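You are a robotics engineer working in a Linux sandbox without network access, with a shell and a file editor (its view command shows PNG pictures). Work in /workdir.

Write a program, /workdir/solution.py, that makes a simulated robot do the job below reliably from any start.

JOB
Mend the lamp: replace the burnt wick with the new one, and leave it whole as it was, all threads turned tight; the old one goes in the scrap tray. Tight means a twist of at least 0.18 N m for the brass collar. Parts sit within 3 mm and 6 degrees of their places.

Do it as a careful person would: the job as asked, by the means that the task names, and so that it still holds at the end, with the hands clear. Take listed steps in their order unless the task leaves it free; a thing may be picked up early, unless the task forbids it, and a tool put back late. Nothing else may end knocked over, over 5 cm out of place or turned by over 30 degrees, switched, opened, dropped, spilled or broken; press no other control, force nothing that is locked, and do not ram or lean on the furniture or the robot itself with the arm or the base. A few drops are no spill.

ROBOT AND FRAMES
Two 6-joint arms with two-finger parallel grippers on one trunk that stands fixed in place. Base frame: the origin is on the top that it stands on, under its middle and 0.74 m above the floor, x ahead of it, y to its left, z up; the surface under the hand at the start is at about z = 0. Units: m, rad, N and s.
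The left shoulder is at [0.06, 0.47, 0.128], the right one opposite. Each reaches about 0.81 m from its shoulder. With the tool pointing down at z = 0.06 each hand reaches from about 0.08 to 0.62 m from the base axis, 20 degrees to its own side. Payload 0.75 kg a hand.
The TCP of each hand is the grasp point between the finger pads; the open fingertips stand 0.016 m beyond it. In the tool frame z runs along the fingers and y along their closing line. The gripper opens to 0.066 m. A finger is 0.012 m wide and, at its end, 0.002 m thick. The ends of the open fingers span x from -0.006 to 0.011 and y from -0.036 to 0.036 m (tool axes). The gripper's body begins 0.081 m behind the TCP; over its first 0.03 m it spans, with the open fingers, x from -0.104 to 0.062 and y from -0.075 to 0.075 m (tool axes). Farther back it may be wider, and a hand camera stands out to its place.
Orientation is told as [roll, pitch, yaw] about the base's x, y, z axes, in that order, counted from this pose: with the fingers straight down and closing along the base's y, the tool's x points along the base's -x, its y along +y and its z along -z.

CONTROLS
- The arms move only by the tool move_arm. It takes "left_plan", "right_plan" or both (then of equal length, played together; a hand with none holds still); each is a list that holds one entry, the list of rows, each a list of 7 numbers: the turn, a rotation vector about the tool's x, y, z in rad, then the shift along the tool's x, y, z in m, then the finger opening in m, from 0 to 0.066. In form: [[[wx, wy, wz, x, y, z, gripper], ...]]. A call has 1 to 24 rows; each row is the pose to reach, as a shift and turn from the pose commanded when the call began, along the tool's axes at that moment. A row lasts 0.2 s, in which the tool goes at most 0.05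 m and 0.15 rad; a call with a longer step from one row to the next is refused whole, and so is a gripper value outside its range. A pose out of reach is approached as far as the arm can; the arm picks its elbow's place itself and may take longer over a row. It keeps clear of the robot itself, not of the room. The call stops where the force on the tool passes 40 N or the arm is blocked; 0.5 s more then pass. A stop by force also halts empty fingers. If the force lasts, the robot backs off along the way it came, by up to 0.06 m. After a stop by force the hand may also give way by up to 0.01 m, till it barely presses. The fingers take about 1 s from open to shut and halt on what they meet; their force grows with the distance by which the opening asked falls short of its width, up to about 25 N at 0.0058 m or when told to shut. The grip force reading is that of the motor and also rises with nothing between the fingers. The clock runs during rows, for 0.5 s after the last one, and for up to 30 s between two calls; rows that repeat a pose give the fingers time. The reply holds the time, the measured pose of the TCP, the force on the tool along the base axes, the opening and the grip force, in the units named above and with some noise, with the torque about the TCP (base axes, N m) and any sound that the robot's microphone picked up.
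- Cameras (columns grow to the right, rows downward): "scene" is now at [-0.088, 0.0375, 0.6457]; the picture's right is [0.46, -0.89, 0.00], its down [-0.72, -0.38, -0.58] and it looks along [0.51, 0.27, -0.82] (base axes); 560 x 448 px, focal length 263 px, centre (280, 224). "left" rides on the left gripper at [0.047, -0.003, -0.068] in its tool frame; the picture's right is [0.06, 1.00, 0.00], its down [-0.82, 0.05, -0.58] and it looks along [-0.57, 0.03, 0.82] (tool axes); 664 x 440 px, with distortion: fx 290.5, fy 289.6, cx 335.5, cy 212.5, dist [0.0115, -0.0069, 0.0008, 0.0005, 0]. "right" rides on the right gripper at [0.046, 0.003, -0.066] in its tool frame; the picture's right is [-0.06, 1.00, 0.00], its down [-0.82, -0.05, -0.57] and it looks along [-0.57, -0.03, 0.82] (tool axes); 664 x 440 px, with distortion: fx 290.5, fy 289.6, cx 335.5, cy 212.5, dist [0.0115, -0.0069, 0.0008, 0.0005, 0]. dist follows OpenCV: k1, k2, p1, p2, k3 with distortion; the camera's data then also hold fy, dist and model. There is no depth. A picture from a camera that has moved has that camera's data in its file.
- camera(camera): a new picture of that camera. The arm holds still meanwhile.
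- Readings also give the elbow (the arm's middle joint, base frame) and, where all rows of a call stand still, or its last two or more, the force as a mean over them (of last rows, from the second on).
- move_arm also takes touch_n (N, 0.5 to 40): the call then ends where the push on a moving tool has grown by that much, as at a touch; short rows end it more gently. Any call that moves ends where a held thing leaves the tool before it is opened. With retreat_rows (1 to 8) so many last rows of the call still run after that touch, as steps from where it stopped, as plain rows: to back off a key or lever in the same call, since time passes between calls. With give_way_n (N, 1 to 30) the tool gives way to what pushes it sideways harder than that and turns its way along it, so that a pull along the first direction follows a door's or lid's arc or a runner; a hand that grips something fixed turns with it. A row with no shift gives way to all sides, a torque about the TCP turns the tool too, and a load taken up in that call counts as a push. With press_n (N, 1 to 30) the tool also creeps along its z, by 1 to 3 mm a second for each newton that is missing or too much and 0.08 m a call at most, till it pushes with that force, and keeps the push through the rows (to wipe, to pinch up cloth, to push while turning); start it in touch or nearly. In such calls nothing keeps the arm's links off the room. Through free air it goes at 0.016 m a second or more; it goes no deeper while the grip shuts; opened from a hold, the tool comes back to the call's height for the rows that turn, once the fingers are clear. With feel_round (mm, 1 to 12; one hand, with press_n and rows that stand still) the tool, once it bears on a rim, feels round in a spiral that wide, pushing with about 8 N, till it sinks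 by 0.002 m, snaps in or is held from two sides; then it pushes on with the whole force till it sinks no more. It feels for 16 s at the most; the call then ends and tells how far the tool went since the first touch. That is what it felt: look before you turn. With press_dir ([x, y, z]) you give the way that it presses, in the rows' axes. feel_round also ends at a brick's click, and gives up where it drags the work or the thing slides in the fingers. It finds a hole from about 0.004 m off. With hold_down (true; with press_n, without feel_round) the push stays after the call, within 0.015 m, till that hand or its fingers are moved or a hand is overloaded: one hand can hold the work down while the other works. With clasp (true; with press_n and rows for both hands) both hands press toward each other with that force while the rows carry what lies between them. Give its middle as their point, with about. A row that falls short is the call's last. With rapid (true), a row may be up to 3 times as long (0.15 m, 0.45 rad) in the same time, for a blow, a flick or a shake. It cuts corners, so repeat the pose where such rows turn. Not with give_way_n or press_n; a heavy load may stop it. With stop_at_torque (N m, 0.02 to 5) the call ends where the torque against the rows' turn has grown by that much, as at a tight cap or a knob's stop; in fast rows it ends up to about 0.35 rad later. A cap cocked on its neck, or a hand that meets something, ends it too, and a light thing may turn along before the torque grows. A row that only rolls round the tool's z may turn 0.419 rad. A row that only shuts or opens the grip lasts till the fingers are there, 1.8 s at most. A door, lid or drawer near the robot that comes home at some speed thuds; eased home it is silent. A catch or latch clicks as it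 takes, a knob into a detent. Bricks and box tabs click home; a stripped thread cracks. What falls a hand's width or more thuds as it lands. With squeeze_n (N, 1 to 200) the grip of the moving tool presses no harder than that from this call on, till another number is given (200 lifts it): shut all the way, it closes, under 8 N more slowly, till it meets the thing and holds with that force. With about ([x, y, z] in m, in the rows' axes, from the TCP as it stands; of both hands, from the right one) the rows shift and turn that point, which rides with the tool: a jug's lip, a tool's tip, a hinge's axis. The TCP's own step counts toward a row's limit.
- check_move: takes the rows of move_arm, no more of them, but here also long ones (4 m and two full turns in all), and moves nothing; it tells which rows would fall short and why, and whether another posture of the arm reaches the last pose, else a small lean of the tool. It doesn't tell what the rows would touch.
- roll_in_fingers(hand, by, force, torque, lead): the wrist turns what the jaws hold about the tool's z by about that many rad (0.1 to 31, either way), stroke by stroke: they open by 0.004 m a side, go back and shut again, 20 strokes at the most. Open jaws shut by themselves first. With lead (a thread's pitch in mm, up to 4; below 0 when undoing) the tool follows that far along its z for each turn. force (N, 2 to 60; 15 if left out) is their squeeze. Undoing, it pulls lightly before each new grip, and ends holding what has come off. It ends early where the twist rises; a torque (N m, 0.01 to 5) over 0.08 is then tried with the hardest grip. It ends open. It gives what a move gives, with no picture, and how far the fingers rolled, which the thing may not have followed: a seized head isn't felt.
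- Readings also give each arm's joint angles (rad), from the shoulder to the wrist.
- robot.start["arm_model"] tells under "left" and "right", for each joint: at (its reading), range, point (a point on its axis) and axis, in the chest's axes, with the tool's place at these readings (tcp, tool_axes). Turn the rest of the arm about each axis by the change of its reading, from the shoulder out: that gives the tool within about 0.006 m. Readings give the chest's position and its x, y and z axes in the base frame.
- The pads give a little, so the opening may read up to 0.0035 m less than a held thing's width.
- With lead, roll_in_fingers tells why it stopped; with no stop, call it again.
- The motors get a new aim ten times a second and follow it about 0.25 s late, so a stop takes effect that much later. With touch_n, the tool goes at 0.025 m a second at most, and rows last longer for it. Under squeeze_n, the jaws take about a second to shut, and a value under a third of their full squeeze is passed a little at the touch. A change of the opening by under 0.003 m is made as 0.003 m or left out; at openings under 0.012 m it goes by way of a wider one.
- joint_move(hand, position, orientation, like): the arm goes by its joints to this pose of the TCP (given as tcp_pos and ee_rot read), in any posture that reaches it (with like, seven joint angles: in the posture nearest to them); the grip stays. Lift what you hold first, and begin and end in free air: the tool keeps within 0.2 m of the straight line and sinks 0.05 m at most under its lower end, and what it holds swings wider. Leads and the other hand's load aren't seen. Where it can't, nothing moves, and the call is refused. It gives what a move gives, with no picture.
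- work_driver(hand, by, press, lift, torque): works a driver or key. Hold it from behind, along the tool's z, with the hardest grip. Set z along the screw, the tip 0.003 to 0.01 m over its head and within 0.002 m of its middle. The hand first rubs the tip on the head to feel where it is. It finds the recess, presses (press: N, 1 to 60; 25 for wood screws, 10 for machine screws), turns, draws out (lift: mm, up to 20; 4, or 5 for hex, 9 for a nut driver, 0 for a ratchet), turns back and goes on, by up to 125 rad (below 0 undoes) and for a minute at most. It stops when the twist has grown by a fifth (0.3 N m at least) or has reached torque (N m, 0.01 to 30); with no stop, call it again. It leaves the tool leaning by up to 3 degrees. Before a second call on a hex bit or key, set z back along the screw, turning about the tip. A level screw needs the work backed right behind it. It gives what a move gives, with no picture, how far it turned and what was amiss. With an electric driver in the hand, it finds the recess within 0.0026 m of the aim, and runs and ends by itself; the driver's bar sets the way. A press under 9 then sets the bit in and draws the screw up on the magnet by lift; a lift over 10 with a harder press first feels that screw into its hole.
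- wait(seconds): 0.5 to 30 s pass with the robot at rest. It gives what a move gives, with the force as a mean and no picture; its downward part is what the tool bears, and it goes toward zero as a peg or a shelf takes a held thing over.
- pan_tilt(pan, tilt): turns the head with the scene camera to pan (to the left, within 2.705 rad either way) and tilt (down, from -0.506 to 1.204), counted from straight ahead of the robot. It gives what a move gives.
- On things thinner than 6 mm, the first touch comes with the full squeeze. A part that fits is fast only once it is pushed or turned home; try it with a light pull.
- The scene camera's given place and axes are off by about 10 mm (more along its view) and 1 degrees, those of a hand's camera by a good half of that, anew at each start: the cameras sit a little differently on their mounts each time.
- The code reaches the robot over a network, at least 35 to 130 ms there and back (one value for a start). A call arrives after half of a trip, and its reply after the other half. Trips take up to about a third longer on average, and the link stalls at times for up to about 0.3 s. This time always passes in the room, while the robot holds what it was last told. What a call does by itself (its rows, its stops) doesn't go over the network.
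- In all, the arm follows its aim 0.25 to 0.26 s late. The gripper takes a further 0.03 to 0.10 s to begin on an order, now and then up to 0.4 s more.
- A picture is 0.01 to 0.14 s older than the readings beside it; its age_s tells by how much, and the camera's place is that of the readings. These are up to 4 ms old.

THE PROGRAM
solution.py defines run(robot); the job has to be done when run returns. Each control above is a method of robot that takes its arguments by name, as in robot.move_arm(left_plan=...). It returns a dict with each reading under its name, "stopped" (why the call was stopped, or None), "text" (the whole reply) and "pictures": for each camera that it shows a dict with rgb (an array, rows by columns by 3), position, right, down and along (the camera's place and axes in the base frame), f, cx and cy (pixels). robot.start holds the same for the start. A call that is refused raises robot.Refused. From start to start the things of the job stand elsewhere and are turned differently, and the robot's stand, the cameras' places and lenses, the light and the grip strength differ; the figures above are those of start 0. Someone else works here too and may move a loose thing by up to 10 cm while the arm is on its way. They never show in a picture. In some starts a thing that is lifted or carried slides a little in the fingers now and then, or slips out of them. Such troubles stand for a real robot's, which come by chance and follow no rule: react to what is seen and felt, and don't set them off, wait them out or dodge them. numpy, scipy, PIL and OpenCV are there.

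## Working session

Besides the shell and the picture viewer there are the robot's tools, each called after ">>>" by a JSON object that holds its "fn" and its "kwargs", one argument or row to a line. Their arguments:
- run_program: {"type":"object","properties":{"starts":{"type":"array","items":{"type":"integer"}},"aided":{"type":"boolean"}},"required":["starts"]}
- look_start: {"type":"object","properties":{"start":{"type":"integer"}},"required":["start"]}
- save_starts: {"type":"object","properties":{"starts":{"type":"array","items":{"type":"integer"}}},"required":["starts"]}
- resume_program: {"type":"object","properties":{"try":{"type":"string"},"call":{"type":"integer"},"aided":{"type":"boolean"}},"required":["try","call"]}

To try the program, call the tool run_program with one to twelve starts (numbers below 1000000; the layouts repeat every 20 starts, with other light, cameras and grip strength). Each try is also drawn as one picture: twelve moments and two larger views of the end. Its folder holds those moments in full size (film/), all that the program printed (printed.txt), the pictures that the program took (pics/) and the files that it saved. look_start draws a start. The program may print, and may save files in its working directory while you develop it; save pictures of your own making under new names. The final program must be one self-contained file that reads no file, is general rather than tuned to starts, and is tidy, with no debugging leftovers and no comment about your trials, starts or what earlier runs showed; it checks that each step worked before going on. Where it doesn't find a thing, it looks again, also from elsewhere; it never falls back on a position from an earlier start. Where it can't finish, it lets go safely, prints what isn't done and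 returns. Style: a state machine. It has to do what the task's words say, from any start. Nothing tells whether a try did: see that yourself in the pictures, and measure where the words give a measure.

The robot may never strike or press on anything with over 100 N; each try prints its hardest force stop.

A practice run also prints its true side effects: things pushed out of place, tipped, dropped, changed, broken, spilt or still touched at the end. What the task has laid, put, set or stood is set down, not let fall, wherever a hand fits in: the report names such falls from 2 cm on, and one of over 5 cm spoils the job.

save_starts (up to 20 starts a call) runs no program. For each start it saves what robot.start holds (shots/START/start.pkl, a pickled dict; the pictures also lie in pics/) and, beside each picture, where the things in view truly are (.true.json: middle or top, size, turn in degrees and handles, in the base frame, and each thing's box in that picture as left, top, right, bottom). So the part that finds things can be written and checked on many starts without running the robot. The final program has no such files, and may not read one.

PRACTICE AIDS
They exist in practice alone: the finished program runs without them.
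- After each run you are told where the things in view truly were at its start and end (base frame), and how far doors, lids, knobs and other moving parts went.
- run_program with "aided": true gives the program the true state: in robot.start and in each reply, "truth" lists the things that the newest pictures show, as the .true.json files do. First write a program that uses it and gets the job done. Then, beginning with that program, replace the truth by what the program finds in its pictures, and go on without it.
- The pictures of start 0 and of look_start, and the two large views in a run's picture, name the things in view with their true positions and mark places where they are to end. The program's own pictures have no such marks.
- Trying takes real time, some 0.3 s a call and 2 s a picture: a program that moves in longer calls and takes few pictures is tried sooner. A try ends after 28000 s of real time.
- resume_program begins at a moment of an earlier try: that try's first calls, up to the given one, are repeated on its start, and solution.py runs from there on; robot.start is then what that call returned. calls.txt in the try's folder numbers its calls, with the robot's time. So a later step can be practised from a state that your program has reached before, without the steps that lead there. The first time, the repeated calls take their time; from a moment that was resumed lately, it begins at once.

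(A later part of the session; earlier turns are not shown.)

```bash
cd /workdir && cut -c1-215 runs/011_start0/printed.txt | sed 's/  */ /g' | head -230
```

```text
STATE survey call 0
 TRUE NEW(294, 7) z0 y-172 t0 | CONE(295, 150) z107 y-90 t0 | CHIM(295, 150) z107 y-90 t0 | COL(295, 150) z91 y-90 t0 | OLD(295, 150) z72 y-90 t0 | BASE(295, 150) z0 y-90 t0 | TRAY(255, 460) z0 y-90 t0
STATE lift_off call 1
 2 l reach_for.travel n=8 p=[302.0 149.0 269.4] ax=[-0.3 0.4] s=-0.00 gap=66.0 f=[-4.7 6.0 -5.6] tz=0.02 
 3 l reach_for.travel n=1 p=[302.0 149.7 270.6] ax=[0.1 0.1] s=0.00 gap=66.0 f=[ 6.6 -7.4 4.3] tz=-0.02 
 [4] BASE m=0.77 s=0.77 n=167 at=[302.7 149.8 -2.4] d=[ 2.6 -2.5 -2.4] tilt=[-1.2 -0.9]
 [4] CHIMNEY m=0.72 s=0.73 n=204 at=[300.1 148.9 105.0] d=[-0.4 0.8 0.4] tilt=[-1.0 -1.0]
 5 l reach_for.travel n=1 p=[291.9 142.6 272.4] ax=[-0.2 -0.0] s=0.00 gap=66.0 f=[-4.2 7.3 -4.9] tz=0.00 
 [6] BASE m=0.77 s=0.77 n=168 at=[292.7 143.6 0.2] d=[0.3 0.3 0.1] tilt=[ 0.0 -0.1]
 [6] CHIMNEY m=0.72 s=0.72 n=205 at=[292.2 144.2 107.6] d=[-0.6 0.8 0.4] tilt=[ 0.2 -0.2]
 7 l reach_for.settle n=1 p=[295.4 142.2 262.5] ax=[0.2 0.2] s=-0.00 gap=66.0 f=[ 0.5 -1.7 2.6] tz=0.00 
 8 l reach_for.settle n=1 p=[295.6 142.0 265.0] ax=[0.2 0.2] s=-0.00 gap=66.0 f=[-4.6 6.9 -5.8] tz=-0.01 
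 9 l reach_for.settle n=1 p=[293.9 141.0 265.1] ax=[-0.3 -0.2] s=-0.00 gap=66.0 f=[ 3.8 -7.3 4.2] tz=0.00 
 10 l reach_for.settle n=4 p=[294.5 141.0 227.7] ax=[-0.2 0.0] s=-0.00 gap=66.0 f=[ 5.2 -8.2 2.9] tz=-0.02 
 [11] BASE m=0.69 s=0.69 n=181 at=[293.0 143.2 0.2] d=[0.0 0.1 0.0] tilt=[-0.0 0.0]
 [11] CHIMNEY m=0.66 s=0.66 n=266 at=[292.2 144.1 107.6] d=[-0.7 0.9 0.4] tilt=[ 0.2 -0.2]
 12 l grasp.shut n=1 p=[295.0 142.0 227.8] ax=[ 0.3 -0.1] s=-0.00 gap=36.4 f=[ 4.8 -5.5 1.9] tz=0.07 {'squeeze_n': 18} | CHIM(295, 151) z107 y-90 t0
 13 l lift_off.draw_out n=7 p=[295.2 141.6 276.7] ax=[0.2 0.0] s=-0.00 gap=36.4 f=[-5.3 6.8 -5.7] tz=-0.02 | CHIM(296, 151) z156 y-90 t0
STATE park call 13
 14 l stand.travel n=5 p=[300.7 284.3 279.7] ax=[ 0.5 -0.3] s=-0.00 gap=36.4 f=[ 5.2 -3.5 3.6] tz=0.03 | CHIM(299, 291) z159 y-73 t1
 15 l stand.travel n=7 p=[302.8 282.3 151.0] ax=[ 0.2 -0.1] s=0.00 gap=36.4 f=[0.8 0.0 2.1] tz=0.00 | CHIM(300, 289) z30 y-73 t0
 [16] CHIMNEY m=0.65 s=0.65 n=258 at=[300.3 283.8 31.1] d=[-0.8 0.0 0.3] tilt=[0.1 0.3]
 17 l park.stand n=3 p=[302.7 281.5 127.7] ax=[0.5 0.3] s=0.01 gap=36.4 f=[0.0 0.3 3.3] tz=0.00 | CHIM(300, 289) z6 y-73 t0
 18 l stand.lower n=1 p=[302.3 281.2 124.8] ax=[0.1 0.5] s=0.01 gap=36.4 f=[ 0.0 -0.3 2.3] tz=0.01 | CHIM(300, 289) z4 y-73 t0
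 19 l stand.lower n=1 p=[302.9 280.4 123.6] ax=[0.3 0.2] s=0.00 gap=36.4 f=[-0.1 -1.1 1.0] tz=-0.01 | CHIM(301, 288) z3 y-73 t0
 20 l stand.lower n=1 p=[303.2 281.0 120.8] ax=[0.4 0.2] s=0.01 gap=36.4 f=[-0.4 -0.9 7.5] tz=0.02 | CHIM(301, 289) z0 y-73 t0
 21 l stand.lower n=1 p=[303.5 280.8 120.7] ax=[0.5 0.1] s=0.01 gap=36.4 f=[-1.5 1.5 13.4] tz=0.06 
 22 l stand.let_go n=1 p=[303.3 281.0 120.6] ax=[0.4 0.2] s=0.01 gap=36.4 f=[-3.0 3.7 4.8] tz=0.04 
 23 l let_go.open n=1 p=[304.0 280.5 120.7] ax=[0.5 0.3] s=0.01 gap=66.0 f=[ 2.0 -2.7 1.2] tz=0.04 | CHIM(301, 289) z0 y-74 t0
 24 l stand.let_go n=6 p=[303.6 280.6 170.3] ax=[0.5 0.2] s=0.00 gap=66.0 f=[ 1.1 -1.3 -3.8] tz=0.04 
STATE lift_off call 24
 25 l reach_for.travel n=5 p=[294.5 141.4 190.3] ax=[-0.1 0.0] s=-0.00 gap=66.0 f=[-4.5 5.6 -3.8] tz=0.04 
 26 l reach_for.travel n=1 p=[295.3 141.2 192.6] ax=[-0.1 0.1] s=-0.00 gap=66.0 f=[-2.0 3.6 -3.5] tz=0.01 
 [27] BASE m=0.84 s=0.84 n=170 at=[292.8 143.2 -0.3] d=[-0.2 -0.0 -0.5] tilt=[0.1 0.1]
 [27] CONE m=0.88 s=0.89 n=135 at=[293.1 143.2 106.0] d=[ 0.1 -0.1 -0.7] tilt=[-0.1 0.1]
 28 l reach_for.settle n=2 p=[294.5 141.1 162.3] ax=[0.0 0.4] s=0.00 gap=52.0 f=[ 0.8 -1.3 2.4] tz=-0.01 
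 29 l reach_for.settle n=3 p=[294.3 141.2 138.5] ax=[0.1 0.2] s=0.00 gap=49.0 f=[-0.5 -0.8 2.6] tz=0.00 
 [30] BASE m=0.80 s=0.80 n=164 at=[293.3 143.4 0.2] d=[ 0.0 -0.2 0.3] tilt=[-0.0 0.2]
 [30] CONE m=0.85 s=0.85 n=201 at=[293.2 143.5 106.4] d=[-0.0 -0.3 -0.7] tilt=[-0.2 0.3]
 31 l grasp.shut n=1 p=[294.3 142.1 137.3] ax=[0.1 0.4] s=0.00 gap=33.8 f=[-1.0 1.0 4.5] tz=-0.03 {'squeeze_n': 200} 
 32 l lift_off.draw_out n=7 p=[294.9 141.1 182.5] ax=[-0.3 0.6] s=-0.00 gap=33.8 f=[ 0.4 -0.6 -4.7] tz=0.02 | CONE(296, 149) z152 y-90 t0
STATE park call 32
 33 l stand.travel n=1 p=[294.9 141.2 185.6] ax=[-0.3 0.6] s=-0.00 gap=33.8 f=[ 1.3 -1.9 -3.5] tz=0.01 | CONE(296, 149) z155 y-90 t0
 34 l stand.travel n=7 p=[140.9 281.7 189.9] ax=[ 0.1 -0.9] s=-0.01 gap=33.8 f=[ 2.1 -4.1 1.7] tz=-0.01 | CONE(141, 289) z159 y-102 t1
 35 l stand.travel n=7 p=[140.1 281.7 61.6] ax=[ 0.3 -0.1] s=0.01 gap=33.8 f=[ 0.6 -0.1 3.4] tz=-0.01 | CONE(140, 289) z31 y-102 t1
 [36] CONE m=0.78 s=0.78 n=188 at=[139.7 283.3 31.1] d=[ 0.3 -0.4 0.4] tilt=[-0.3 0.5]
 37 l park.stand n=3 p=[140.2 281.6 38.6] ax=[-0.2 0.3] s=-0.00 gap=33.8 f=[-0.4 -1.9 2.7] tz=-0.07 | CONE(140, 289) z9 y-102 t0
 38 l stand.lower n=1 p=[140.2 281.7 36.5] ax=[-0.2 0.3] s=-0.00 gap=33.8 f=[-0.2 -1.3 3.8] tz=-0.02 | CONE(140, 289) z7 y-102 t0
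 39 l stand.lower n=1 p=[139.9 282.3 33.4] ax=[-0.3 0.4] s=-0.00 gap=33.8 f=[ 0.4 -0.6 3.0] tz=-0.02 | CONE(140, 290) z3 y-102 t0
 40 l stand.lower n=1 p=[140.0 282.2 30.3] ax=[-0.3 0.4] s=-0.00 gap=33.8 f=[0.6 0.3 3.7] tz=-0.05 | CONE(140, 290) z0 y-102 t0
 41 l stand.lower n=1 p=[140.0 281.9 29.2] ax=[-0.2 0.3] s=0.01 gap=33.7 f=[-0.4 2.5 17.6] tz=0.06 
 42 l stand.let_go n=1 p=[140.0 281.8 29.2] ax=[-0.2 0.3] s=0.01 gap=33.7 f=[ 0.7 0.6 12.6] tz=0.03 
 43 l let_go.open n=1 p=[140.1 281.8 29.2] ax=[-0.2 0.3] s=0.01 gap=49.6 f=[-0.6 0.6 0.8] tz=0.00 
 44 l stand.let_go n=4 p=[139.9 280.7 68.5] ax=[-0.1 0.1] s=0.01 gap=49.6 f=[ 0.1 -0.2 -4.7] tz=0.01 
STATE unscrew call 44
 45 l reach_for.travel n=6 p=[139.3 280.9 170.8] ax=[-0.1 -0.1] s=0.01 gap=65.6 f=[ 0.6 -2.1 -4.2] tz=-0.01 
 46 l reach_for.travel n=7 p=[293.4 145.1 187.7] ax=[-0.2 0.2] s=-0.01 gap=65.6 f=[-4.1 5.5 -2.1] tz=-0.03 
 47 l reach_for.travel n=1 p=[294.4 144.0 189.5] ax=[-0.1 0.1] s=0.00 gap=65.6 f=[-1.1 1.6 -2.2] tz=-0.01 
 [48] BASE m=0.84 s=0.84 n=180 at=[293.2 144.2 0.1] d=[-0.0 0.1 0.0] tilt=[ 0.1 -0.1]
 [48] COLLAR m=0.74 s=0.74 n=347 at=[293.2 144.3 91.2] d=[-0.1 0.2 0.1] tilt=[-0.1 -0.4]
 49 l reach_for.settle n=2 p=[293.5 143.9 160.0] ax=[-0.4 0.4] s=-0.00 gap=65.6 f=[ 1.2 -0.7 2.8] tz=0.00 
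 50 l reach_for.settle n=5 p=[293.2 144.5 109.6] ax=[ 0.1 -0.1] s=-0.00 gap=65.6 f=[ 0.2 -0.6 2.9] tz=-0.02 
 51 l reach_for.settle n=1 p=[294.1 143.8 111.7] ax=[ 0.1 -0.1] s=-0.00 gap=65.6 f=[-3.1 5.2 -1.8] tz=-0.04 
 52 l reach_for.settle n=1 p=[293.8 143.9 111.2] ax=[-0.1 0.1] s=-0.00 gap=65.6 f=[-2.9 5.3 -1.0] tz=-0.01 
 [53] BASE m=0.75 s=0.75 n=179 at=[293.8 143.9 0.3] d=[0.3 0.2 0.1] tilt=[-0.0 -0.1]
 [53] COLLAR m=0.74 s=0.74 n=553 at=[293.7 143.8 91.6] d=[-0.0 0.1 0.3] tilt=[-0.2 -0.0]
 54 l wind_up.roll n=7 p=[293.7 143.7 111.0] ax=[-0.2 0.1] s=-2.59 gap=65.6 f=[-0.3 -0.2 1.2] tz=-0.02 
 [55] BASE m=0.79 s=0.81 n=182 at=[293.4 145.7 0.3] d=[-0.3 2.0 0.1] tilt=[-1.8 0.0]
 [55] COLLAR m=0.71 s=0.71 n=516 at=[290.9 145.7 91.5] d=[ 0.2 -0.0 -0.2] tilt=[-1.6 0.1]
 56 l wind_up.settle n=1 p=[288.4 145.8 106.2] ax=[-0.5 0.7] s=-2.60 gap=65.6 f=[ 4.4 -7.8 0.2] tz=0.04 
 57 l wind_up.settle n=1 p=[288.0 145.5 108.4] ax=[-0.3 0.3] s=-2.60 gap=65.6 f=[ 2.6 -4.8 -1.7] tz=-0.04 
 58 l wind_up.settle n=1 p=[288.8 145.8 113.1] ax=[ 0.3 -0.4] s=-2.60 gap=65.6 f=[ 4.8 -7.7 -0.1] tz=0.00 
 [59] BASE m=0.78 s=0.78 n=177 at=[288.6 145.8 0.6] d=[ 0.3 -0.1 0.2] tilt=[-0.3 0.0]
 [59] COLLAR m=0.70 s=0.70 n=540 at=[288.4 145.8 91.7] d=[ 0.2 -0.0 -0.1] tilt=[-0.2 0.0]
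 60 l unscrew.shut n=1 p=[288.4 146.0 112.8] ax=[ 0.2 -0.4] s=-2.60 gap=55.1 f=[ 3.2 -4.1 -0.5] tz=0.04 {'squeeze_n': 200} 
 61 l unscrew.roll n=6 p=[288.1 145.6 112.7] ax=[ 0.2 -0.3] s=-2.30 gap=55.1 f=[ 3.9 -6.9 0.0] tz=-0.03 | COL(295, 150) z91 y-73 t0
 62 l unscrew.roll n=20 p=[289.0 146.7 113.8] ax=[ 0.4 -0.3] s=2.60 gap=54.6 f=[ 2.5 -2.1 -0.3] tz=-0.05 | COL(294, 151) z92 y-155 t0 | OLD(294, 151) z72 y-90 t0 | BASE(294, 151) z0 y-90 t0
 [63] BASE m=0.81 s=0.81 n=180 at=[288.8 147.2 0.3] d=[ 0.6 1.5 -0.2] tilt=[-0.1 0.2]
 [63] COLLAR m=0.67 s=0.67 n=523 at=[288.7 147.4 93.2] d=[ 0.1 -0.1 1.8] tilt=[-0.1 0.0]
 64 l unscrew.open n=1 p=[288.7 146.7 113.9] ax=[ 0.3 -0.3] s=2.60 gap=66.0 f=[ 3.6 -2.9 -0.9] tz=-0.02 | COL(294, 151) z92 y-154 t0
 65 l wind_up.roll n=14 p=[288.1 147.2 113.9] ax=[ 0.1 -0.3] s=-2.59 gap=66.0 f=[ 1.1 -1.9 -0.8] tz=0.00 
 [66] BASE m=0.80 s=0.80 n=176 at=[287.7 146.7 0.2] d=[-0.9 -0.9 -0.1] tilt=[-0.1 0.0]
 [66] COLLAR m=0.76 s=0.76 n=546 at=[287.8 146.7 92.9] d=[ 0.2 -0.0 -0.1] tilt=[-0.1 0.0]
 67 l unscrew.shut n=1 p=[287.9 147.1 114.1] ax=[ 0.1 -0.3] s=-2.60 gap=54.2 f=[ 1.3 -1.6 -0.5] tz=-0.01 {'squeeze_n': 200} | COL(294, 151) z92 y-155 t0
 68 l unscrew.roll n=6 p=[287.7 146.8 114.2] ax=[ 0.1 -0.4] s=-2.30 gap=54.1 f=[ 2.5 -4.7 -0.6] tz=-0.02 | COL(294, 151) z93 y-138 t0
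 69 l unscrew.roll n=20 p=[288.2 147.6 114.9] ax=[ 0.3 -0.3] s=2.59 gap=53.9 f=[ 0.7 -1.0 1.5] tz=-0.10 | COL(294, 151) z94 y141 t0
 [70] BASE m=0.82 s=0.82 n=179 at=[287.7 147.4 0.0] d=[ 0.2 0.7 -0.2] tilt=[0.1 0.2]
 [70] COLLAR m=0.70 s=0.70 n=527 at=[287.9 147.6 94.6] d=[ 0.1 -0.1 1.8] tilt=[0.1 0.1]
 71 l unscrew.open n=1 p=[288.3 147.3 114.9] ax=[ 0.4 -0.3] s=2.61 gap=66.0 f=[ 1.2 -1.5 1.3] tz=-0.07 
 72 l wind_up.roll n=14 p=[288.4 146.4 115.2] ax=[ 0.3 -0.5] s=-2.60 gap=66.0 f=[ 1.2 -1.7 -1.2] tz=-0.01 
 [73] BASE m=0.79 s=0.79 n=178 at=[287.4 146.8 0.3] d=[-0.6 -0.9 0.2] tilt=[-0.1 -0.0]
 [73] COLLAR m=0.75 s=0.76 n=546 at=[287.4 146.8 94.6] d=[ 0.3 -0.0 -0.2] tilt=[-0.0 -0.0]
 74 l unscrew.shut n=1 p=[288.3 146.6 115.1] ax=[ 0.3 -0.5] s=-2.60 gap=53.7 f=[ 2.7 -3.6 2.3] tz=-0.05 {'squeeze_n': 200} 
 75 l unscrew.roll n=6 p=[288.3 146.7 115.2] ax=[ 0.3 -0.6] s=-2.30 gap=53.7 f=[ 4.3 -5.3 1.4] tz=0.00 | COL(294, 151) z94 y158 t0
 76 l unscrew.roll n=20 p=[288.3 147.1 115.9] ax=[ 0.6 -0.5] s=2.60 gap=53.7 f=[-1.2 -0.2 -0.4] tz=-0.06 | COL(294, 151) z96 y79 t0
 [77] BASE m=0.80 s=0.80 n=183 at=[288.0 148.0 0.0] d=[ 0.8 1.2 -0.2] tilt=[0.1 0.1]
 [77] COLLAR m=0.69 s=0.69 n=527 at=[288.1 148.0 96.2] d=[ 0.0 -0.1 1.8] tilt=[ 0.1 -0.1]
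 78 l unscrew.open n=1 p=[288.2 147.1 116.0] ax=[ 0.6 -0.6] s=2.61 gap=65.8 f=[ 0.9 -0.7 0.2] tz=-0.02 
 79 l wind_up.roll n=14 p=[287.6 146.5 116.1] ax=[ 0.4 -0.7] s=-2.60 gap=65.8 f=[ 1.4 -2.5 -0.3] tz=-0.03 
 [80] BASE m=0.81 s=0.81 n=179 at=[287.1 146.8 0.3] d=[-1.0 -1.4 0.2] tilt=[-0.1 0.0]
 [80] COLLAR m=0.74 s=0.74 n=550 at=[287.2 146.8 96.4] d=[ 0.2 -0.0 -0.0] tilt=[0.1 0.0]
 81 l unscrew.shut n=1 p=[287.7 146.8 116.0] ax=[ 0.4 -0.7] s=-2.60 gap=53.9 f=[ 0.0 -0.9 -0.4] tz=0.00 {'squeeze_n': 200} 
 82 l unscrew.roll n=6 p=[287.7 146.6 116.0] ax=[ 0.4 -0.7] s=-2.31 gap=53.9 f=[ 0.7 0.8 -0.3] tz=-0.05 | COL(294, 151) z96 y96 t0
 83 l unscrew.roll n=20 p=[288.3 147.6 116.2] ax=[ 0.4 -0.6] s=2.60 gap=52.5 f=[-0.5 2.2 -0.1] tz=0.03 | COL(294, 151) z97 y18 t0 | OLD(294, 152) z72 y-90 t0 | BASE(294, 152) z0 y-90 t0
 TRUE COL(294, 151) z97 y19 t0
 [84] BASE m=0.80 s=0.80 n=182 at=[287.9 148.0 0.4] d=[0.8 1.1 0.1] tilt=[0.0 0.2]
 [84] COLLAR m=0.69 s=0.69 n=510 at=[288.2 147.7 97.7] d=[ 0.3 -0.5 1.2] tilt=[0.2 0.3]
 85 l unscrew n=3 p=[288.5 147.5 120.1] ax=[ 0.4 -0.5] s=2.61 gap=52.5 f=[ 0.9 -1.4 -5.1] tz=0.00 | COL(294, 151) z101 y19 t0
 [86] BASE m=0.79 s=0.79 n=182 at=[287.8 148.3 0.2] d=[-0.1 0.1 -0.1] tilt=[0.1 0.0]
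 [86] COLLAR m=0.68 s=0.70 n=509 at=[288.3 147.7 101.6] d=[ 0.4 -0.7 4.0] tilt=[0.2 0.2]
 87 l unscrew.draw_out n=7 p=[288.1 147.0 173.5] ax=[ 0.4 -0.6] s=2.61 gap=52.5 f=[ 0.8 -0.1 -4.6] tz=0.01 | COL(294, 151) z154 y19 t1
 88 l unscrew.roll n=11 p=[288.3 147.0 176.1] ax=[ 0.6 -0.7] s=0.01 gap=52.5 f=[ 2.7 -2.4 -2.4] tz=0.00 | COL(294, 152) z156 y-130 t2
STATE park call 88
 89 l stand.travel n=6 p=[119.0 188.9 175.7] ax=[-0.6 -0.0] s=-0.01 gap=52.4 f=[ 2.5 -5.7 0.4] tz=-0.04 | COL(124, 192) z157 y-154 t1
 90 l stand.travel n=7 p=[118.7 188.0 50.0] ax=[-0.7 0.2] s=-0.01 gap=52.4 f=[ 1.0 -0.2 2.5] tz=-0.02 | COL(124, 191) z31 y-154 t1
 [91] COLLAR m=0.77 s=0.77 n=539 at=[118.9 187.8 31.8] d=[0.1 0.1 0.3] tilt=[-0.5 -0.1]
 92 l park.stand n=3 p=[119.5 188.1 26.3] ax=[-1.1 -0.0] s=-0.03 gap=52.4 f=[-0.8 -1.2 2.3] tz=-0.04 | COL(124, 192) z8 y-154 t0
 93 l stand.lower n=1 p=[119.3 187.9 24.3] ax=[-1.1 -0.0] s=-0.03 gap=52.4 f=[-0.3 -1.1 2.8] tz=-0.05 | COL(124, 192) z6 y-154 t0
 94 l stand.lower n=1 p=[119.4 187.9 21.5] ax=[-1.1 -0.0] s=-0.03 gap=52.4 f=[ 0.3 -1.1 2.8] tz=-0.09 | COL(124, 191) z3 y-154 t0
 95 l stand.lower n=1 p=[119.5 187.9 18.4] ax=[-1.1 -0.0] s=-0.03 gap=52.4 f=[-0.1 0.0 6.1] tz=-0.05 | COL(124, 191) z0 y-154 t0
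 96 l stand.lower n=1 p=[119.4 187.5 17.7] ax=[-1.0 -0.2] s=-0.04 gap=52.0 f=[-0.9 1.8 13.2] tz=-0.14 
 97 l stand.let_go n=1 p=[119.4 187.4 17.5] ax=[-1.0 -0.3] s=-0.04 gap=52.0 f=[0.2 2.2 6.0] tz=-0.07 
 98 l let_go.open n=1 p=[119.3 188.3 17.6] ax=[-1.0 0.0] s=-0.03 gap=66.0 f=[-0.7 2.8 0.4] tz=0.04 
 99 l stand.let_go n=5 p=[118.9 186.7 61.7] ax=[-1.1 -0.1] s=-0.03 gap=66.0 f=[ 0.6 -0.7 -4.4] tz=-0.01 
STATE lift_off call 99
 100 l reach_for.travel n=6 p=[119.0 186.4 171.4] ax=[-1.1 -0.1] s=-0.02 gap=66.0 f=[ 1.2 -1.1 -3.7] tz=0.02 
 101 l reach_for.travel n=6 p=[288.8 147.3 189.1] ax=[ 0.0 -0.0] s=-0.00 gap=66.0 f=[-4.8 5.5 -3.1] tz=0.00 
 [102] BASE m=0.83 s=0.83 n=229 at=[289.2 145.9 0.1] d=[ 1.3 -2.5 -0.2] tilt=[ 0.1 -0.0]
 [102] OLD_WICK m=0.67 s=0.68 n=76 at=[287.4 146.8 73.0] d=[-1.9 0.9 1.0] tilt=[ 1.4 -0.3]
 103 l reach_for.travel n=1 p=[291.1 142.6 170.2] ax=[-0.2 0.0] s=0.00 gap=66.0 f=[ 0.2 -1.1 3.2] tz=-0.01 
 [104] BASE m=0.83 s=0.83 n=225 at=[289.6 145.3 0.3] d=[-0.8 0.5 -0.0] tilt=[0.0 0.1]
 [104] OLD_WICK m=0.66 s=0.67 n=86 at=[288.3 145.8 72.3] d=[-1.3 0.3 0.0] tilt=[ 1.2 -0.3]
 105 l reach_for.settle n=1 p=[290.3 143.1 161.8] ax=[-0.2 -0.0] s=-0.00 gap=39.9 f=[ 0.6 -1.5 3.0] tz=0.00 
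 106 l reach_for.settle n=4 p=[289.8 143.8 123.1] ax=[-0.3 -0.0] s=-0.00 gap=39.9 f=[ 0.7 -0.4 3.8] tz=0.00 
 107 l reach_for.settle n=1 p=[291.7 142.3 124.8] ax=[ 0.1 -0.3] s=0.00 gap=39.9 f=[-1.1 3.3 -0.9] tz=0.04 
 108 l reach_for.settle n=1 p=[290.8 145.3 122.8] ax=[-0.1 0.6] s=0.00 gap=39.9 f=[ 4.4 -6.6 -1.4] tz=0.05 
 [109] BASE m=0.76 s=0.76 n=236 at=[289.8 145.6 0.5] d=[ 0.3 -0.1 0.2] tilt=[ 0.1 -0.1]
 [109] OLD_WICK m=0.68 s=0.69 n=131 at=[289.4 145.8 72.2] d=[-0.4 0.3 -0.3] tilt=[ 0.6 -0.8]
 110 l reach_for.settle n=1 p=[291.7 141.8 125.9] ax=[ 0.2 -0.4] s=0.00 gap=39.9 f=[-0.3 0.4 -2.8] tz=-0.01 
 111 l reach_for.settle n=1 p=[290.9 145.3 124.4] ax=[-0.4 0.2] s=-0.00 gap=39.9 f=[ 0.4 -2.1 1.9] tz=0.02 
 112 l reach_for.settle n=1 p=[291.7 145.4 123.2] ax=[-0.0 0.3] s=0.00 gap=39.9 f=[1.1 0.1 3.0] tz=0.02 
 [113] BASE m=0.76 s=0.76 n=238 at=[289.2 145.8 0.7] d=[-0.1 -0.2 0.3] tilt=[0.0 0.2]
 [113] OLD_WICK m=0.65 s=0.65 n=129 at=[289.4 145.9 72.2] d=[ 0.1 -0.1 -0.5] tilt=[ 0.1 -0.4]
 114 l reach_for.settle n=1 p=[292.0 143.1 124.3] ax=[ 0.2 -0.0] s=0.00 gap=39.9 f=[-3.1 4.6 -1.2] tz=-0.01 
 115 l reach_for.settle n=1 p=[289.5 144.0 123.4] ax=[-0.2 0.3] s=0.00 gap=39.9 f=[ 3.8 -4.4 -0.4] tz=-0.05 
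 116 l reach_for.settle n=1 p=[290.9 144.2 122.8] ax=[-0.1 -0.0] s=-0.00 gap=39.9 f=[ 2.6 -3.1 -1.2] tz=-0.03 
 [117] BASE m=0.75 s=0.75 n=228 at=[289.4 146.2 0.9] d=[0.2 0.0 0.3] tilt=[0.0 0.2]
 [117] OLD_WICK m=0.70 s=0.70 n=129 at=[288.9 146.8 72.6] d=[-0.5 0.3 -0.4] tilt=[ 0.6 -0.8]
 118 l grasp.shut n=1 p=[291.0 144.2 123.0] ax=[-0.1 -0.1] s=-0.00 gap=13.6 f=[ 1.1 -1.7 -0.1] tz=-0.04 {'squeeze_n': 200} 
 119 l lift_off.draw_out n=6 p=[290.5 145.1 163.0] ax=[-0.5 0.5] s=0.00 gap=13.6 f=[ 0.9 -1.5 -4.6] tz=-0.01 | OLD(294, 153) z112 y-90 t1
STATE scrap call 119
 120 l scrap.travel n=2 p=[290.1 145.3 200.9] ax=[-0.5 0.5] s=-0.00 gap=13.6 f=[ 0.2 -0.9 -3.3] tz=0.01 | OLD(294, 153) z150 y-90 t1
 121 l scrap.travel n=11 p=[226.2 464.9 202.6] ax=[0.3 0.0] s=-0.00 gap=13.6 f=[ 4.4 -0.1 1.9] tz=-0.02 | OLD(225, 469) z150 y-37 t0
 122 l scrap.travel n=3 p=[229.6 463.7 151.8] ax=[ 0.4 -0.1] s=0.00 gap=13.6 f=[0.4 0.6 2.8] tz=-0.07 | OLD(228, 468) z100 y-37 t0
 [123] OLD_WICK m=0.66 s=0.67 n=80 at=[228.2 464.4 101.4] d=[0.8 0.7 0.1] tilt=[-0.8 -0.5]
 124 l scrap.travel n=3 p=[208.1 423.6 151.5] ax=[-0.2 -0.7] s=-0.01 gap=13.6 f=[ 4.4 -0.1 1.1] tz=-0.01 | OLD(207, 428) z99 y-53 t1
 125 l scrap.travel n=1 p=[209.5 423.1 149.5] ax=[-0.6 -0.6] s=-0.01 gap=13.6 f=[-3.4 1.1 -3.0] tz=-0.03 | OLD(208, 428) z98 y-53 t1
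 [126] OLD_WICK m=0.65 s=0.66 n=81 at=[207.6 423.0 100.5] d=[ 0.1 -0.8 1.4] tilt=[-1.3 1.1]
 127 l stand.travel n=4 p=[254.1 491.3 89.2] ax=[-1.8 -0.3] s=-0.01 gap=13.6 f=[-0.2 0.0 1.1] tz=0.01 | OLD(251, 494) z37 y-30 t2
 128 l stand.travel n=1 p=[253.5 491.0 83.2] ax=[-2.0 -0.3] s=-0.00 gap=13.6 f=[-0.1 0.9 3.3] tz=-0.01 | OLD(250, 494) z31 y-29 t2
 [129] OLD_WICK m=0.73 s=0.74 n=79 at=[250.7 491.2 34.8] d=[0.3 0.7 0.6] tilt=[-0.7 -0.6]
 130 l scrap.stand n=3 p=[253.8 489.2 60.4] ax=[-2.7 -1.1] s=-0.02 gap=13.6 f=[-1.5 -1.3 4.0] tz=-0.04 | OLD(250, 492) z8 y-30 t3
 131 l stand.lower n=1 p=[254.0 489.9 57.8] ax=[-2.5 -1.1] s=-0.02 gap=13.6 f=[1.5 1.2 2.1] tz=0.05 | OLD(250, 493) z5 y-30 t3
 132 l stand.lower n=1 p=[255.0 490.1 55.6] ax=[-2.3 -1.0] s=-0.02 gap=13.6 f=[0.0 0.3 6.0] tz=0.06 | OLD(251, 493) z3 y-29 t3
 133 l stand.lower n=1 p=[256.9 490.5 55.0] ax=[-1.9 -0.8] s=-0.01 gap=13.3 f=[-1.2 1.4 16.7] tz=0.08 | OLD(253, 493) z3 y-33 t5
 134 l stand.let_go n=1 p=[257.0 490.4 54.9] ax=[-1.9 -0.8] s=-0.01 gap=13.4 f=[-4.4 1.1 8.3] tz=0.05 | OLD(253, 493) z3 y-34 t5
 135 l let_go.open n=1 p=[257.0 490.4 55.0] ax=[-1.8 -0.7] s=-0.01 gap=39.4 f=[ 0.0 -0.6 0.6] tz=0.02 | OLD(249, 493) z4 y-34 t1
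 136 l stand.let_go n=6 p=[257.2 490.1 105.0] ax=[-2.0 -0.7] s=-0.00 gap=39.4 f=[ 1.2 -0.3 -3.8] tz=0.01 | OLD(250, 493) z4 y-34 t0
STATE pick_up call 136
 137 l reach_for.travel n=4 p=[257.4 490.3 167.5] ax=[-2.2 -0.6] s=0.01 gap=65.5 f=[ 0.0 0.4 -4.7] tz=0.02 
 138 l reach_for.travel n=17 p=[297.3 5.4 161.9] ax=[-0.0 0.2] s=0.01 gap=65.5 f=[-5.9 10.4 -3.1] tz=-0.01 
 139 l reach_for.travel n=3 p=[297.9 4.7 114.1] ax=[0.0 0.1] s=0.00 gap=65.5 f=[-1.3 0.9 1.9] tz=-0.05 
 [140] NEW_WICK m=0.68 s=0.69 n=75 at=[288.2 1.0 -3.7] d=[-9.5 -7.5 -3.7] tilt=[-0.3 -0.7]
 141 l reach_for.travel n=2 p=[287.4 -1.2 95.3] ax=[-0.1 0.3] s=-0.00 gap=65.5 f=[-0.2 -1.3 2.9] tz=0.03 
 [142] NEW_WICK m=0.73 s=0.73 n=87 at=[287.4 3.0 -0.2] d=[0.6 0.3 1.1] tilt=[ 0.1 -0.5]
 143 l reach_for.settle n=1 p=[288.2 0.1 88.2] ax=[-0.1 0.3] s=-0.00 gap=39.4 f=[ 1.0 -3.7 1.9] tz=0.01 
 144 l reach_for.settle n=1 p=[288.6 0.1 85.4] ax=[-0.0 0.2] s=-0.00 gap=39.4 f=[ 3.2 -7.3 1.1] tz=0.02 
 145 l reach_for.settle n=1 p=[288.8 -0.8 90.7] ax=[-0.0 0.2] s=-0.00 gap=39.4 f=[-0.6 0.1 -2.1] tz=0.01 
 146 l reach_for.settle n=4 p=[288.1 1.1 51.9] ax=[ 0.0 -0.1] s=-0.00 gap=39.4 f=[ 0.4 -1.5 2.0] tz=0.00 
 147 l reach_for.settle n=1 p=[288.9 -0.5 53.0] ax=[-0.0 0.1] s=-0.00 gap=39.4 f=[-4.3 9.0 0.7] tz=0.01 
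 148 l reach_for.settle n=1 p=[288.7 0.1 50.7] ax=[-0.0 0.1] s=-0.00 gap=39.4 f=[ 3.6 -7.9 0.3] tz=0.02 
 [149] NEW_WICK m=0.62 s=0.63 n=150 at=[286.6 4.0 2.3] d=[-0.8 1.6 2.4] tilt=[ 0.6 -0.9]
 150 l reach_for.settle n=1 p=[289.2 -0.7 49.3] ax=[-0.1 0.2] s=0.01 gap=39.4 f=[ 4.0 -8.8 -1.0] tz=0.00 
 151 l reach_for.settle n=1 p=[288.3 1.0 49.2] ax=[-0.3 0.6] s=0.00 gap=39.4 f=[ 4.4 -7.3 -1.5] tz=-0.01 
 152 l reach_for.settle n=1 p=[289.4 -1.1 52.1] ax=[ 0.2 -0.0] s=0.00 gap=39.4 f=[ 5.3 -10.0 -1.2] tz=0.06 
 [153] NEW_WICK m=0.61 s=0.61 n=142 at=[288.0 2.0 1.4] d=[0.0 0.2 0.3] tilt=[-0.3 0.0]
 154 l reach_for.settle n=1 p=[288.3 0.8 51.5] ax=[0.0 0.2] s=-0.01 gap=39.4 f=[ 2.0 -4.4 -2.3] tz=0.02 
 155 l reach_for.settle n=1 p=[288.6 1.1 52.2] ax=[-0.1 0.3] s=0.01 gap=39.4 f=[-3.3 5.3 0.0] tz=0.01 
 156 l reach_for.settle n=1 p=[289.4 -1.9 55.1] ax=[ 0.2 -0.1] s=-0.00 gap=39.4 f=[-4.0 8.0 0.0] tz=0.02 
 [157] NEW_WICK m=0.65 s=0.65 n=133 at=[288.0 1.6 0.1] d=[ 0.0 0.2 -0.9] tilt=[-0.2 0.0]
 158 l grasp.shut n=1 p=[290.3 -3.7 55.5] ax=[ 0.4 -0.5] s=-0.00 gap=13.4 f=[ 0.7 -2.3 3.1] tz=0.03 {'squeeze_n': 200} | NEW(294, 6) z0 y-172 t0
 159 l pick_up n=4 p=[289.3 -2.3 76.4] ax=[ 0.1 -0.1] s=-0.00 gap=13.4 f=[ 1.6 -1.8 -4.1] tz=0.00 | NEW(293, 8) z21 y-172 t1
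STATE fit call 159
 160 l fit.travel n=5 p=[288.9 -2.2 171.9] ax=[ 0.2 -0.3] s=-0.00 gap=13.4 f=[-4.8 12.0 -4.4] tz=0.01 | NEW(293, 8) z116 y-172 t0
 161 l fit.travel n=5 p=[293.5 142.0 174.9] ax=[ 0.2 -0.1] s=-0.00 gap=13.4 f=[ 5.8 -7.3 0.5] tz=-0.02 | NEW(296, 152) z120 y-163 t0
 162 l fit.travel n=1 p=[292.5 142.4 171.6] ax=[ 0.2 -0.1] s=0.01 gap=13.4 f=[-0.1 -0.7 3.2] tz=-0.05 | NEW(294, 152) z116 y-162 t1
 [163] NEW_WICK m=0.65 s=0.65 n=87 at=[289.7 146.9 116.6] d=[ 0.5 -0.3 0.2] tilt=[ 0.0 -0.3]
 [163] BASE m=0.83 s=0.83 n=179 at=[288.3 147.3 0.6] d=[-1.0 0.7 -0.3] tilt=[ 0.1 -0.0]
 164 l fit.settle n=1 p=[290.6 143.1 168.7] ax=[ 0.0 -0.2] s=-0.00 gap=13.4 f=[ 5.2 -7.9 1.4] tz=-0.02 | NEW(292, 153) z114 y-163 t0
 165 l fit.settle n=1 p=[290.2 143.0 168.2] ax=[ 0.1 -0.3] s=0.00 gap=13.4 f=[ 5.2 -8.6 0.1] tz=0.00 | NEW(292, 153) z113 y-162 t0
 166 l fit.settle n=1 p=[291.2 142.9 166.9] ax=[ 0.2 -0.6] s=-0.00 gap=13.4 f=[ 2.7 -4.8 1.0] tz=-0.03 | NEW(293, 152) z112 y-162 t0
 [167] NEW_WICK m=0.64 s=0.64 n=87 at=[288.1 147.4 111.9] d=[-0.0 0.1 0.1] tilt=[-0.0 0.1]
 [167] BASE m=0.83 s=0.83 n=183 at=[288.2 147.6 0.2] d=[-0.1 0.0 -0.2] tilt=[ 0.1 -0.0]
 168 l fit n=1 p=[290.9 143.1 161.8] ax=[ 0.1 -0.4] s=0.00 gap=13.4 f=[-1.2 1.1 1.7] tz=0.00 | NEW(293, 153) z107 y-162 t0
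 TRUE NEW(293, 153) z106 y-162 t0
 [169] NEW_WICK m=0.61 s=0.61 n=88 at=[287.6 147.8 106.9] d=[-0.0 0.0 0.1] tilt=[ 0.0 -0.1]
 [169] BASE m=0.82 s=0.82 n=187 at=[288.0 147.7 0.1] d=[-0.2 0.1 -0.1] tilt=[ 0.1 -0.0]
 170 l fit n=1 p=[291.5 142.5 158.1] ax=[ 0.0 -0.3] s=0.00 gap=13.4 f=[ 0.3 -0.4 3.0] tz=0.03 | NEW(293, 152) z103 y-162 t0
 171 l fit.lower n=1 p=[291.0 142.7 154.1] ax=[-0.0 -0.5] s=0.00 gap=13.4 f=[ 5.8 -7.4 0.4] tz=0.02 | NEW(293, 153) z99 y-162 t0
 172 l fit.lower n=1 p=[291.0 143.2 152.2] ax=[ 0.2 -0.6] s=0.00 gap=13.4 f=[ 4.7 -7.4 -0.8] tz=0.03 | NEW(293, 153) z97 y-162 t0
 173 l fit.lower n=1 p=[291.6 142.8 150.1] ax=[ 0.2 -0.7] s=0.00 gap=13.4 f=[1.6 0.2 3.7] tz=0.02 | NEW(293, 152) z95 y-162 t0
 174 l fit.lower n=1 p=[291.8 142.5 146.2] ax=[ 0.1 -0.4] s=-0.00 gap=13.4 f=[ 0.5 -0.1 3.3] tz=-0.01 | NEW(293, 152) z91 y-162 t0
 175 l fit.lower n=1 p=[291.4 142.7 144.4] ax=[ 0.1 -0.5] s=-0.00 gap=13.4 f=[ 5.0 -5.4 1.9] tz=0.01 | NEW(293, 152) z89 y-162 t0
 176 l fit.lower n=1 p=[291.3 142.7 140.5] ax=[ 0.3 -0.6] s=0.01 gap=13.4 f=[ 1.5 -2.3 2.9] tz=0.04 | NEW(293, 152) z85 y-162 t0
 177 l fit.lower n=1 p=[291.6 142.8 137.0] ax=[ 0.2 -0.6] s=-0.00 gap=13.4 f=[ 1.7 -2.1 3.0] tz=0.04 | NEW(293, 152) z82 y-162 t0
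 178 l fit.lower n=1 p=[291.5 142.7 134.9] ax=[ 0.1 -0.5] s=0.00 gap=13.4 f=[ 1.4 -1.4 3.0] tz=0.04 | NEW(293, 152) z80 y-162 t0
 179 l fit.lower n=1 p=[291.6 142.6 131.7] ax=[ 0.1 -0.5] s=-0.00 gap=13.4 f=[ 0.4 -0.9 3.0] tz=0.03 | NEW(293, 152) z77 y-162 t0
 180 l fit.lower n=1 p=[291.8 142.8 129.6] ax=[ 0.1 -0.5] s=-0.00 gap=13.4 f=[ 1.3 -1.2 4.1] tz=0.02 | NEW(293, 152) z74 y-162 t0
 181 l fit.lower n=1 p=[291.7 142.6 126.9] ax=[ 0.2 -0.5] s=-0.00 gap=13.4 f=[ 0.9 -2.2 8.8] tz=-0.02 | NEW(293, 152) z72 y-162 t0
 182 l fit.lower n=1 p=[291.7 142.5 126.8] ax=[ 0.3 -0.6] s=0.00 gap=13.4 f=[ 1.2 -1.4 15.4] tz=0.00 
 183 l fit.let_go n=1 p=[291.7 142.5 126.9] ax=[ 0.3 -0.6] s=0.00 gap=13.4 f=[ 1.5 -1.1 9.7] tz=0.03 
 184 l let_go.open n=1 p=[291.7 142.6 126.9] ax=[ 0.3 -0.6] s=-0.00 gap=40.5 f=[ 0.1 -0.8 -0.6] tz=-0.03 
 185 l fit.let_go n=6 p=[291.5 143.1 179.5] ax=[ 0.6 -0.9] s=0.01 gap=40.5 f=[ 0.8 -1.6 -4.9] tz=0.01 
STATE pick_up call 185
 186 l reach_for.travel n=6 p=[118.4 186.5 172.5] ax=[ 0.2 -0.3] s=0.01 gap=66.0 f=[ 1.3 -6.8 2.2] tz=0.01 
 187 l reach_for.travel n=5 p=[118.5 187.1 77.7] ax=[0.1 0.0] s=0.01 gap=66.0 f=[ 0.1 -0.9 2.8] tz=0.05 
 [188] COLLAR m=0.77 s=0.77 n=397 at=[119.2 188.8 -0.1] d=[-0.3 1.5 0.5] tilt=[-0.0 -0.3]
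 189 l reach_for.settle n=2 p=[118.8 187.6 49.5] ax=[0.1 0.4] s=0.01 gap=66.0 f=[-0.1 -0.8 3.3] tz=0.07 
 190 l reach_for.settle n=3 p=[121.0 188.6 20.1] ax=[ 0.1 -0.0] s=-0.01 gap=66.0 f=[ 0.6 -2.1 3.3] tz=-0.05 
 191 l reach_for.settle n=1 p=[120.2 187.9 19.5] ax=[-0.1 0.1] s=-0.01 gap=66.0 f=[-0.6 5.1 0.0] tz=-0.07 
```

```bash
cd /workdir && ls runs/011_start0 | head -100; ls shots | head -30; cat shots/0/pics/*scene.true.json 2>/dev/null | head -150
```

```text
arm.pkl
calls.txt
film
film.png
job000.pkl
job001.pkl
job013.pkl
job024.pkl
job032.pkl
job044.pkl
job088.pkl
job099.pkl
job119.pkl
job136.pkl
job159.pkl
job185.pkl
job195.pkl
job228.pkl
job233.pkl
job245.pkl
job255.pkl
pics
printed.txt
solution.py
v004.pkl
v006.pkl
v011.pkl
v016.pkl
v027.pkl
v030.pkl
v036.pkl
v048.pkl
v053.pkl
v055.pkl
v059.pkl
v063.pkl
v066.pkl
v070.pkl
v073.pkl
v077.pkl
v080.pkl
v084.pkl
v086.pkl
v091.pkl
v102.pkl
v104.pkl
v109.pkl
v113.pkl
v117.pkl
v123.pkl
v126.pkl
v129.pkl
v140.pkl
v142.pkl
v149.pkl
v153.pkl
v157.pkl
v163.pkl
v167.pkl
v169.pkl
v188.pkl
v193.pkl
v200.pkl
v204.pkl
v208.pkl
v211.pkl
v213.pkl
v230.pkl
v233.pkl
v243.pkl
v245.pkl
v255.pkl
v268.pkl
0
1
10
11
12
13
14
15
16
17
18
19
2
3
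4
5
6
7
8
9
{"time_s": 0.0, "things": [{"name": "new wick", "centre": [0.294, 0.007, 0.034], "size": [0.032, 0.032, 0.068], "yaw": -172.0, "tilt": 0, "foot_top_z": [0.0, 0.068], "box": [352, 249, 364, 266]}, {"name": "flame cone", "centre": [0.295, 0.15, 0.124], "size": [0.035, 0.035, 0.035], "yaw": -90.0, "tilt": 0, "foot_top_z": [0.107, 0.142], "box": [305, 209, 319, 226]}, {"name": "glass chimney", "centre": [0.295, 0.15, 0.174], "size": [0.058, 0.058, 0.135], "yaw": -90.0, "tilt": 0, "foot_top_z": [0.107, 0.242], "box": [301, 177, 326, 226]}, {"name": "brass collar", "centre": [0.295, 0.15, 0.105], "size": [0.056, 0.056, 0.028], "yaw": -90.0, "tilt": 0, "foot_top_z": [0.091, 0.119], "box": [300, 211, 323, 233]}, {"name": "burnt wick", "centre": [0.295, 0.15, 0.106], "size": [0.032, 0.032, 0.068], "yaw": -90.0, "tilt": 0, "foot_top_z": [0.072, 0.14]}, {"name": "lamp scrap", "top": [0.255, 0.46, 0.004], "size": [0.144, 0.104], "yaw": -90.0}, {"name": "oil lamp base", "centre": [0.295, 0.15, 0.05], "size": [0.132, 0.132, 0.1], "yaw": -90.0, "tilt": 0, "foot_top_z": [0.0, 0.1], "box": [284, 216, 331, 263]}, {"name": "scrap tray", "centre": [0.255, 0.46, 0.011], "size": [0.15, 0.11, 0.022], "yaw": -90.0, "tilt": 0, "foot_top_z": [0.0, 0.022], "box": [180, 190, 239, 233]}, {"name": "leaflet", "centre": [0.513, 0.164, 0.133], "size": [0.42, 0.193, 0.265], "yaw": -97.0, "tilt": 0, "foot_top_z": [0.0, 0.265], "box": [262, 85, 438, 241]}, {"name": "wick holder", "centre": [0.235, -0.15, 0.017], "size": [0.12, 0.056, 0.034], "yaw": -90.0, "tilt": 0, "foot_top_z": [0.0, 0.034], "box": [382, 284, 443, 331]}]}
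```

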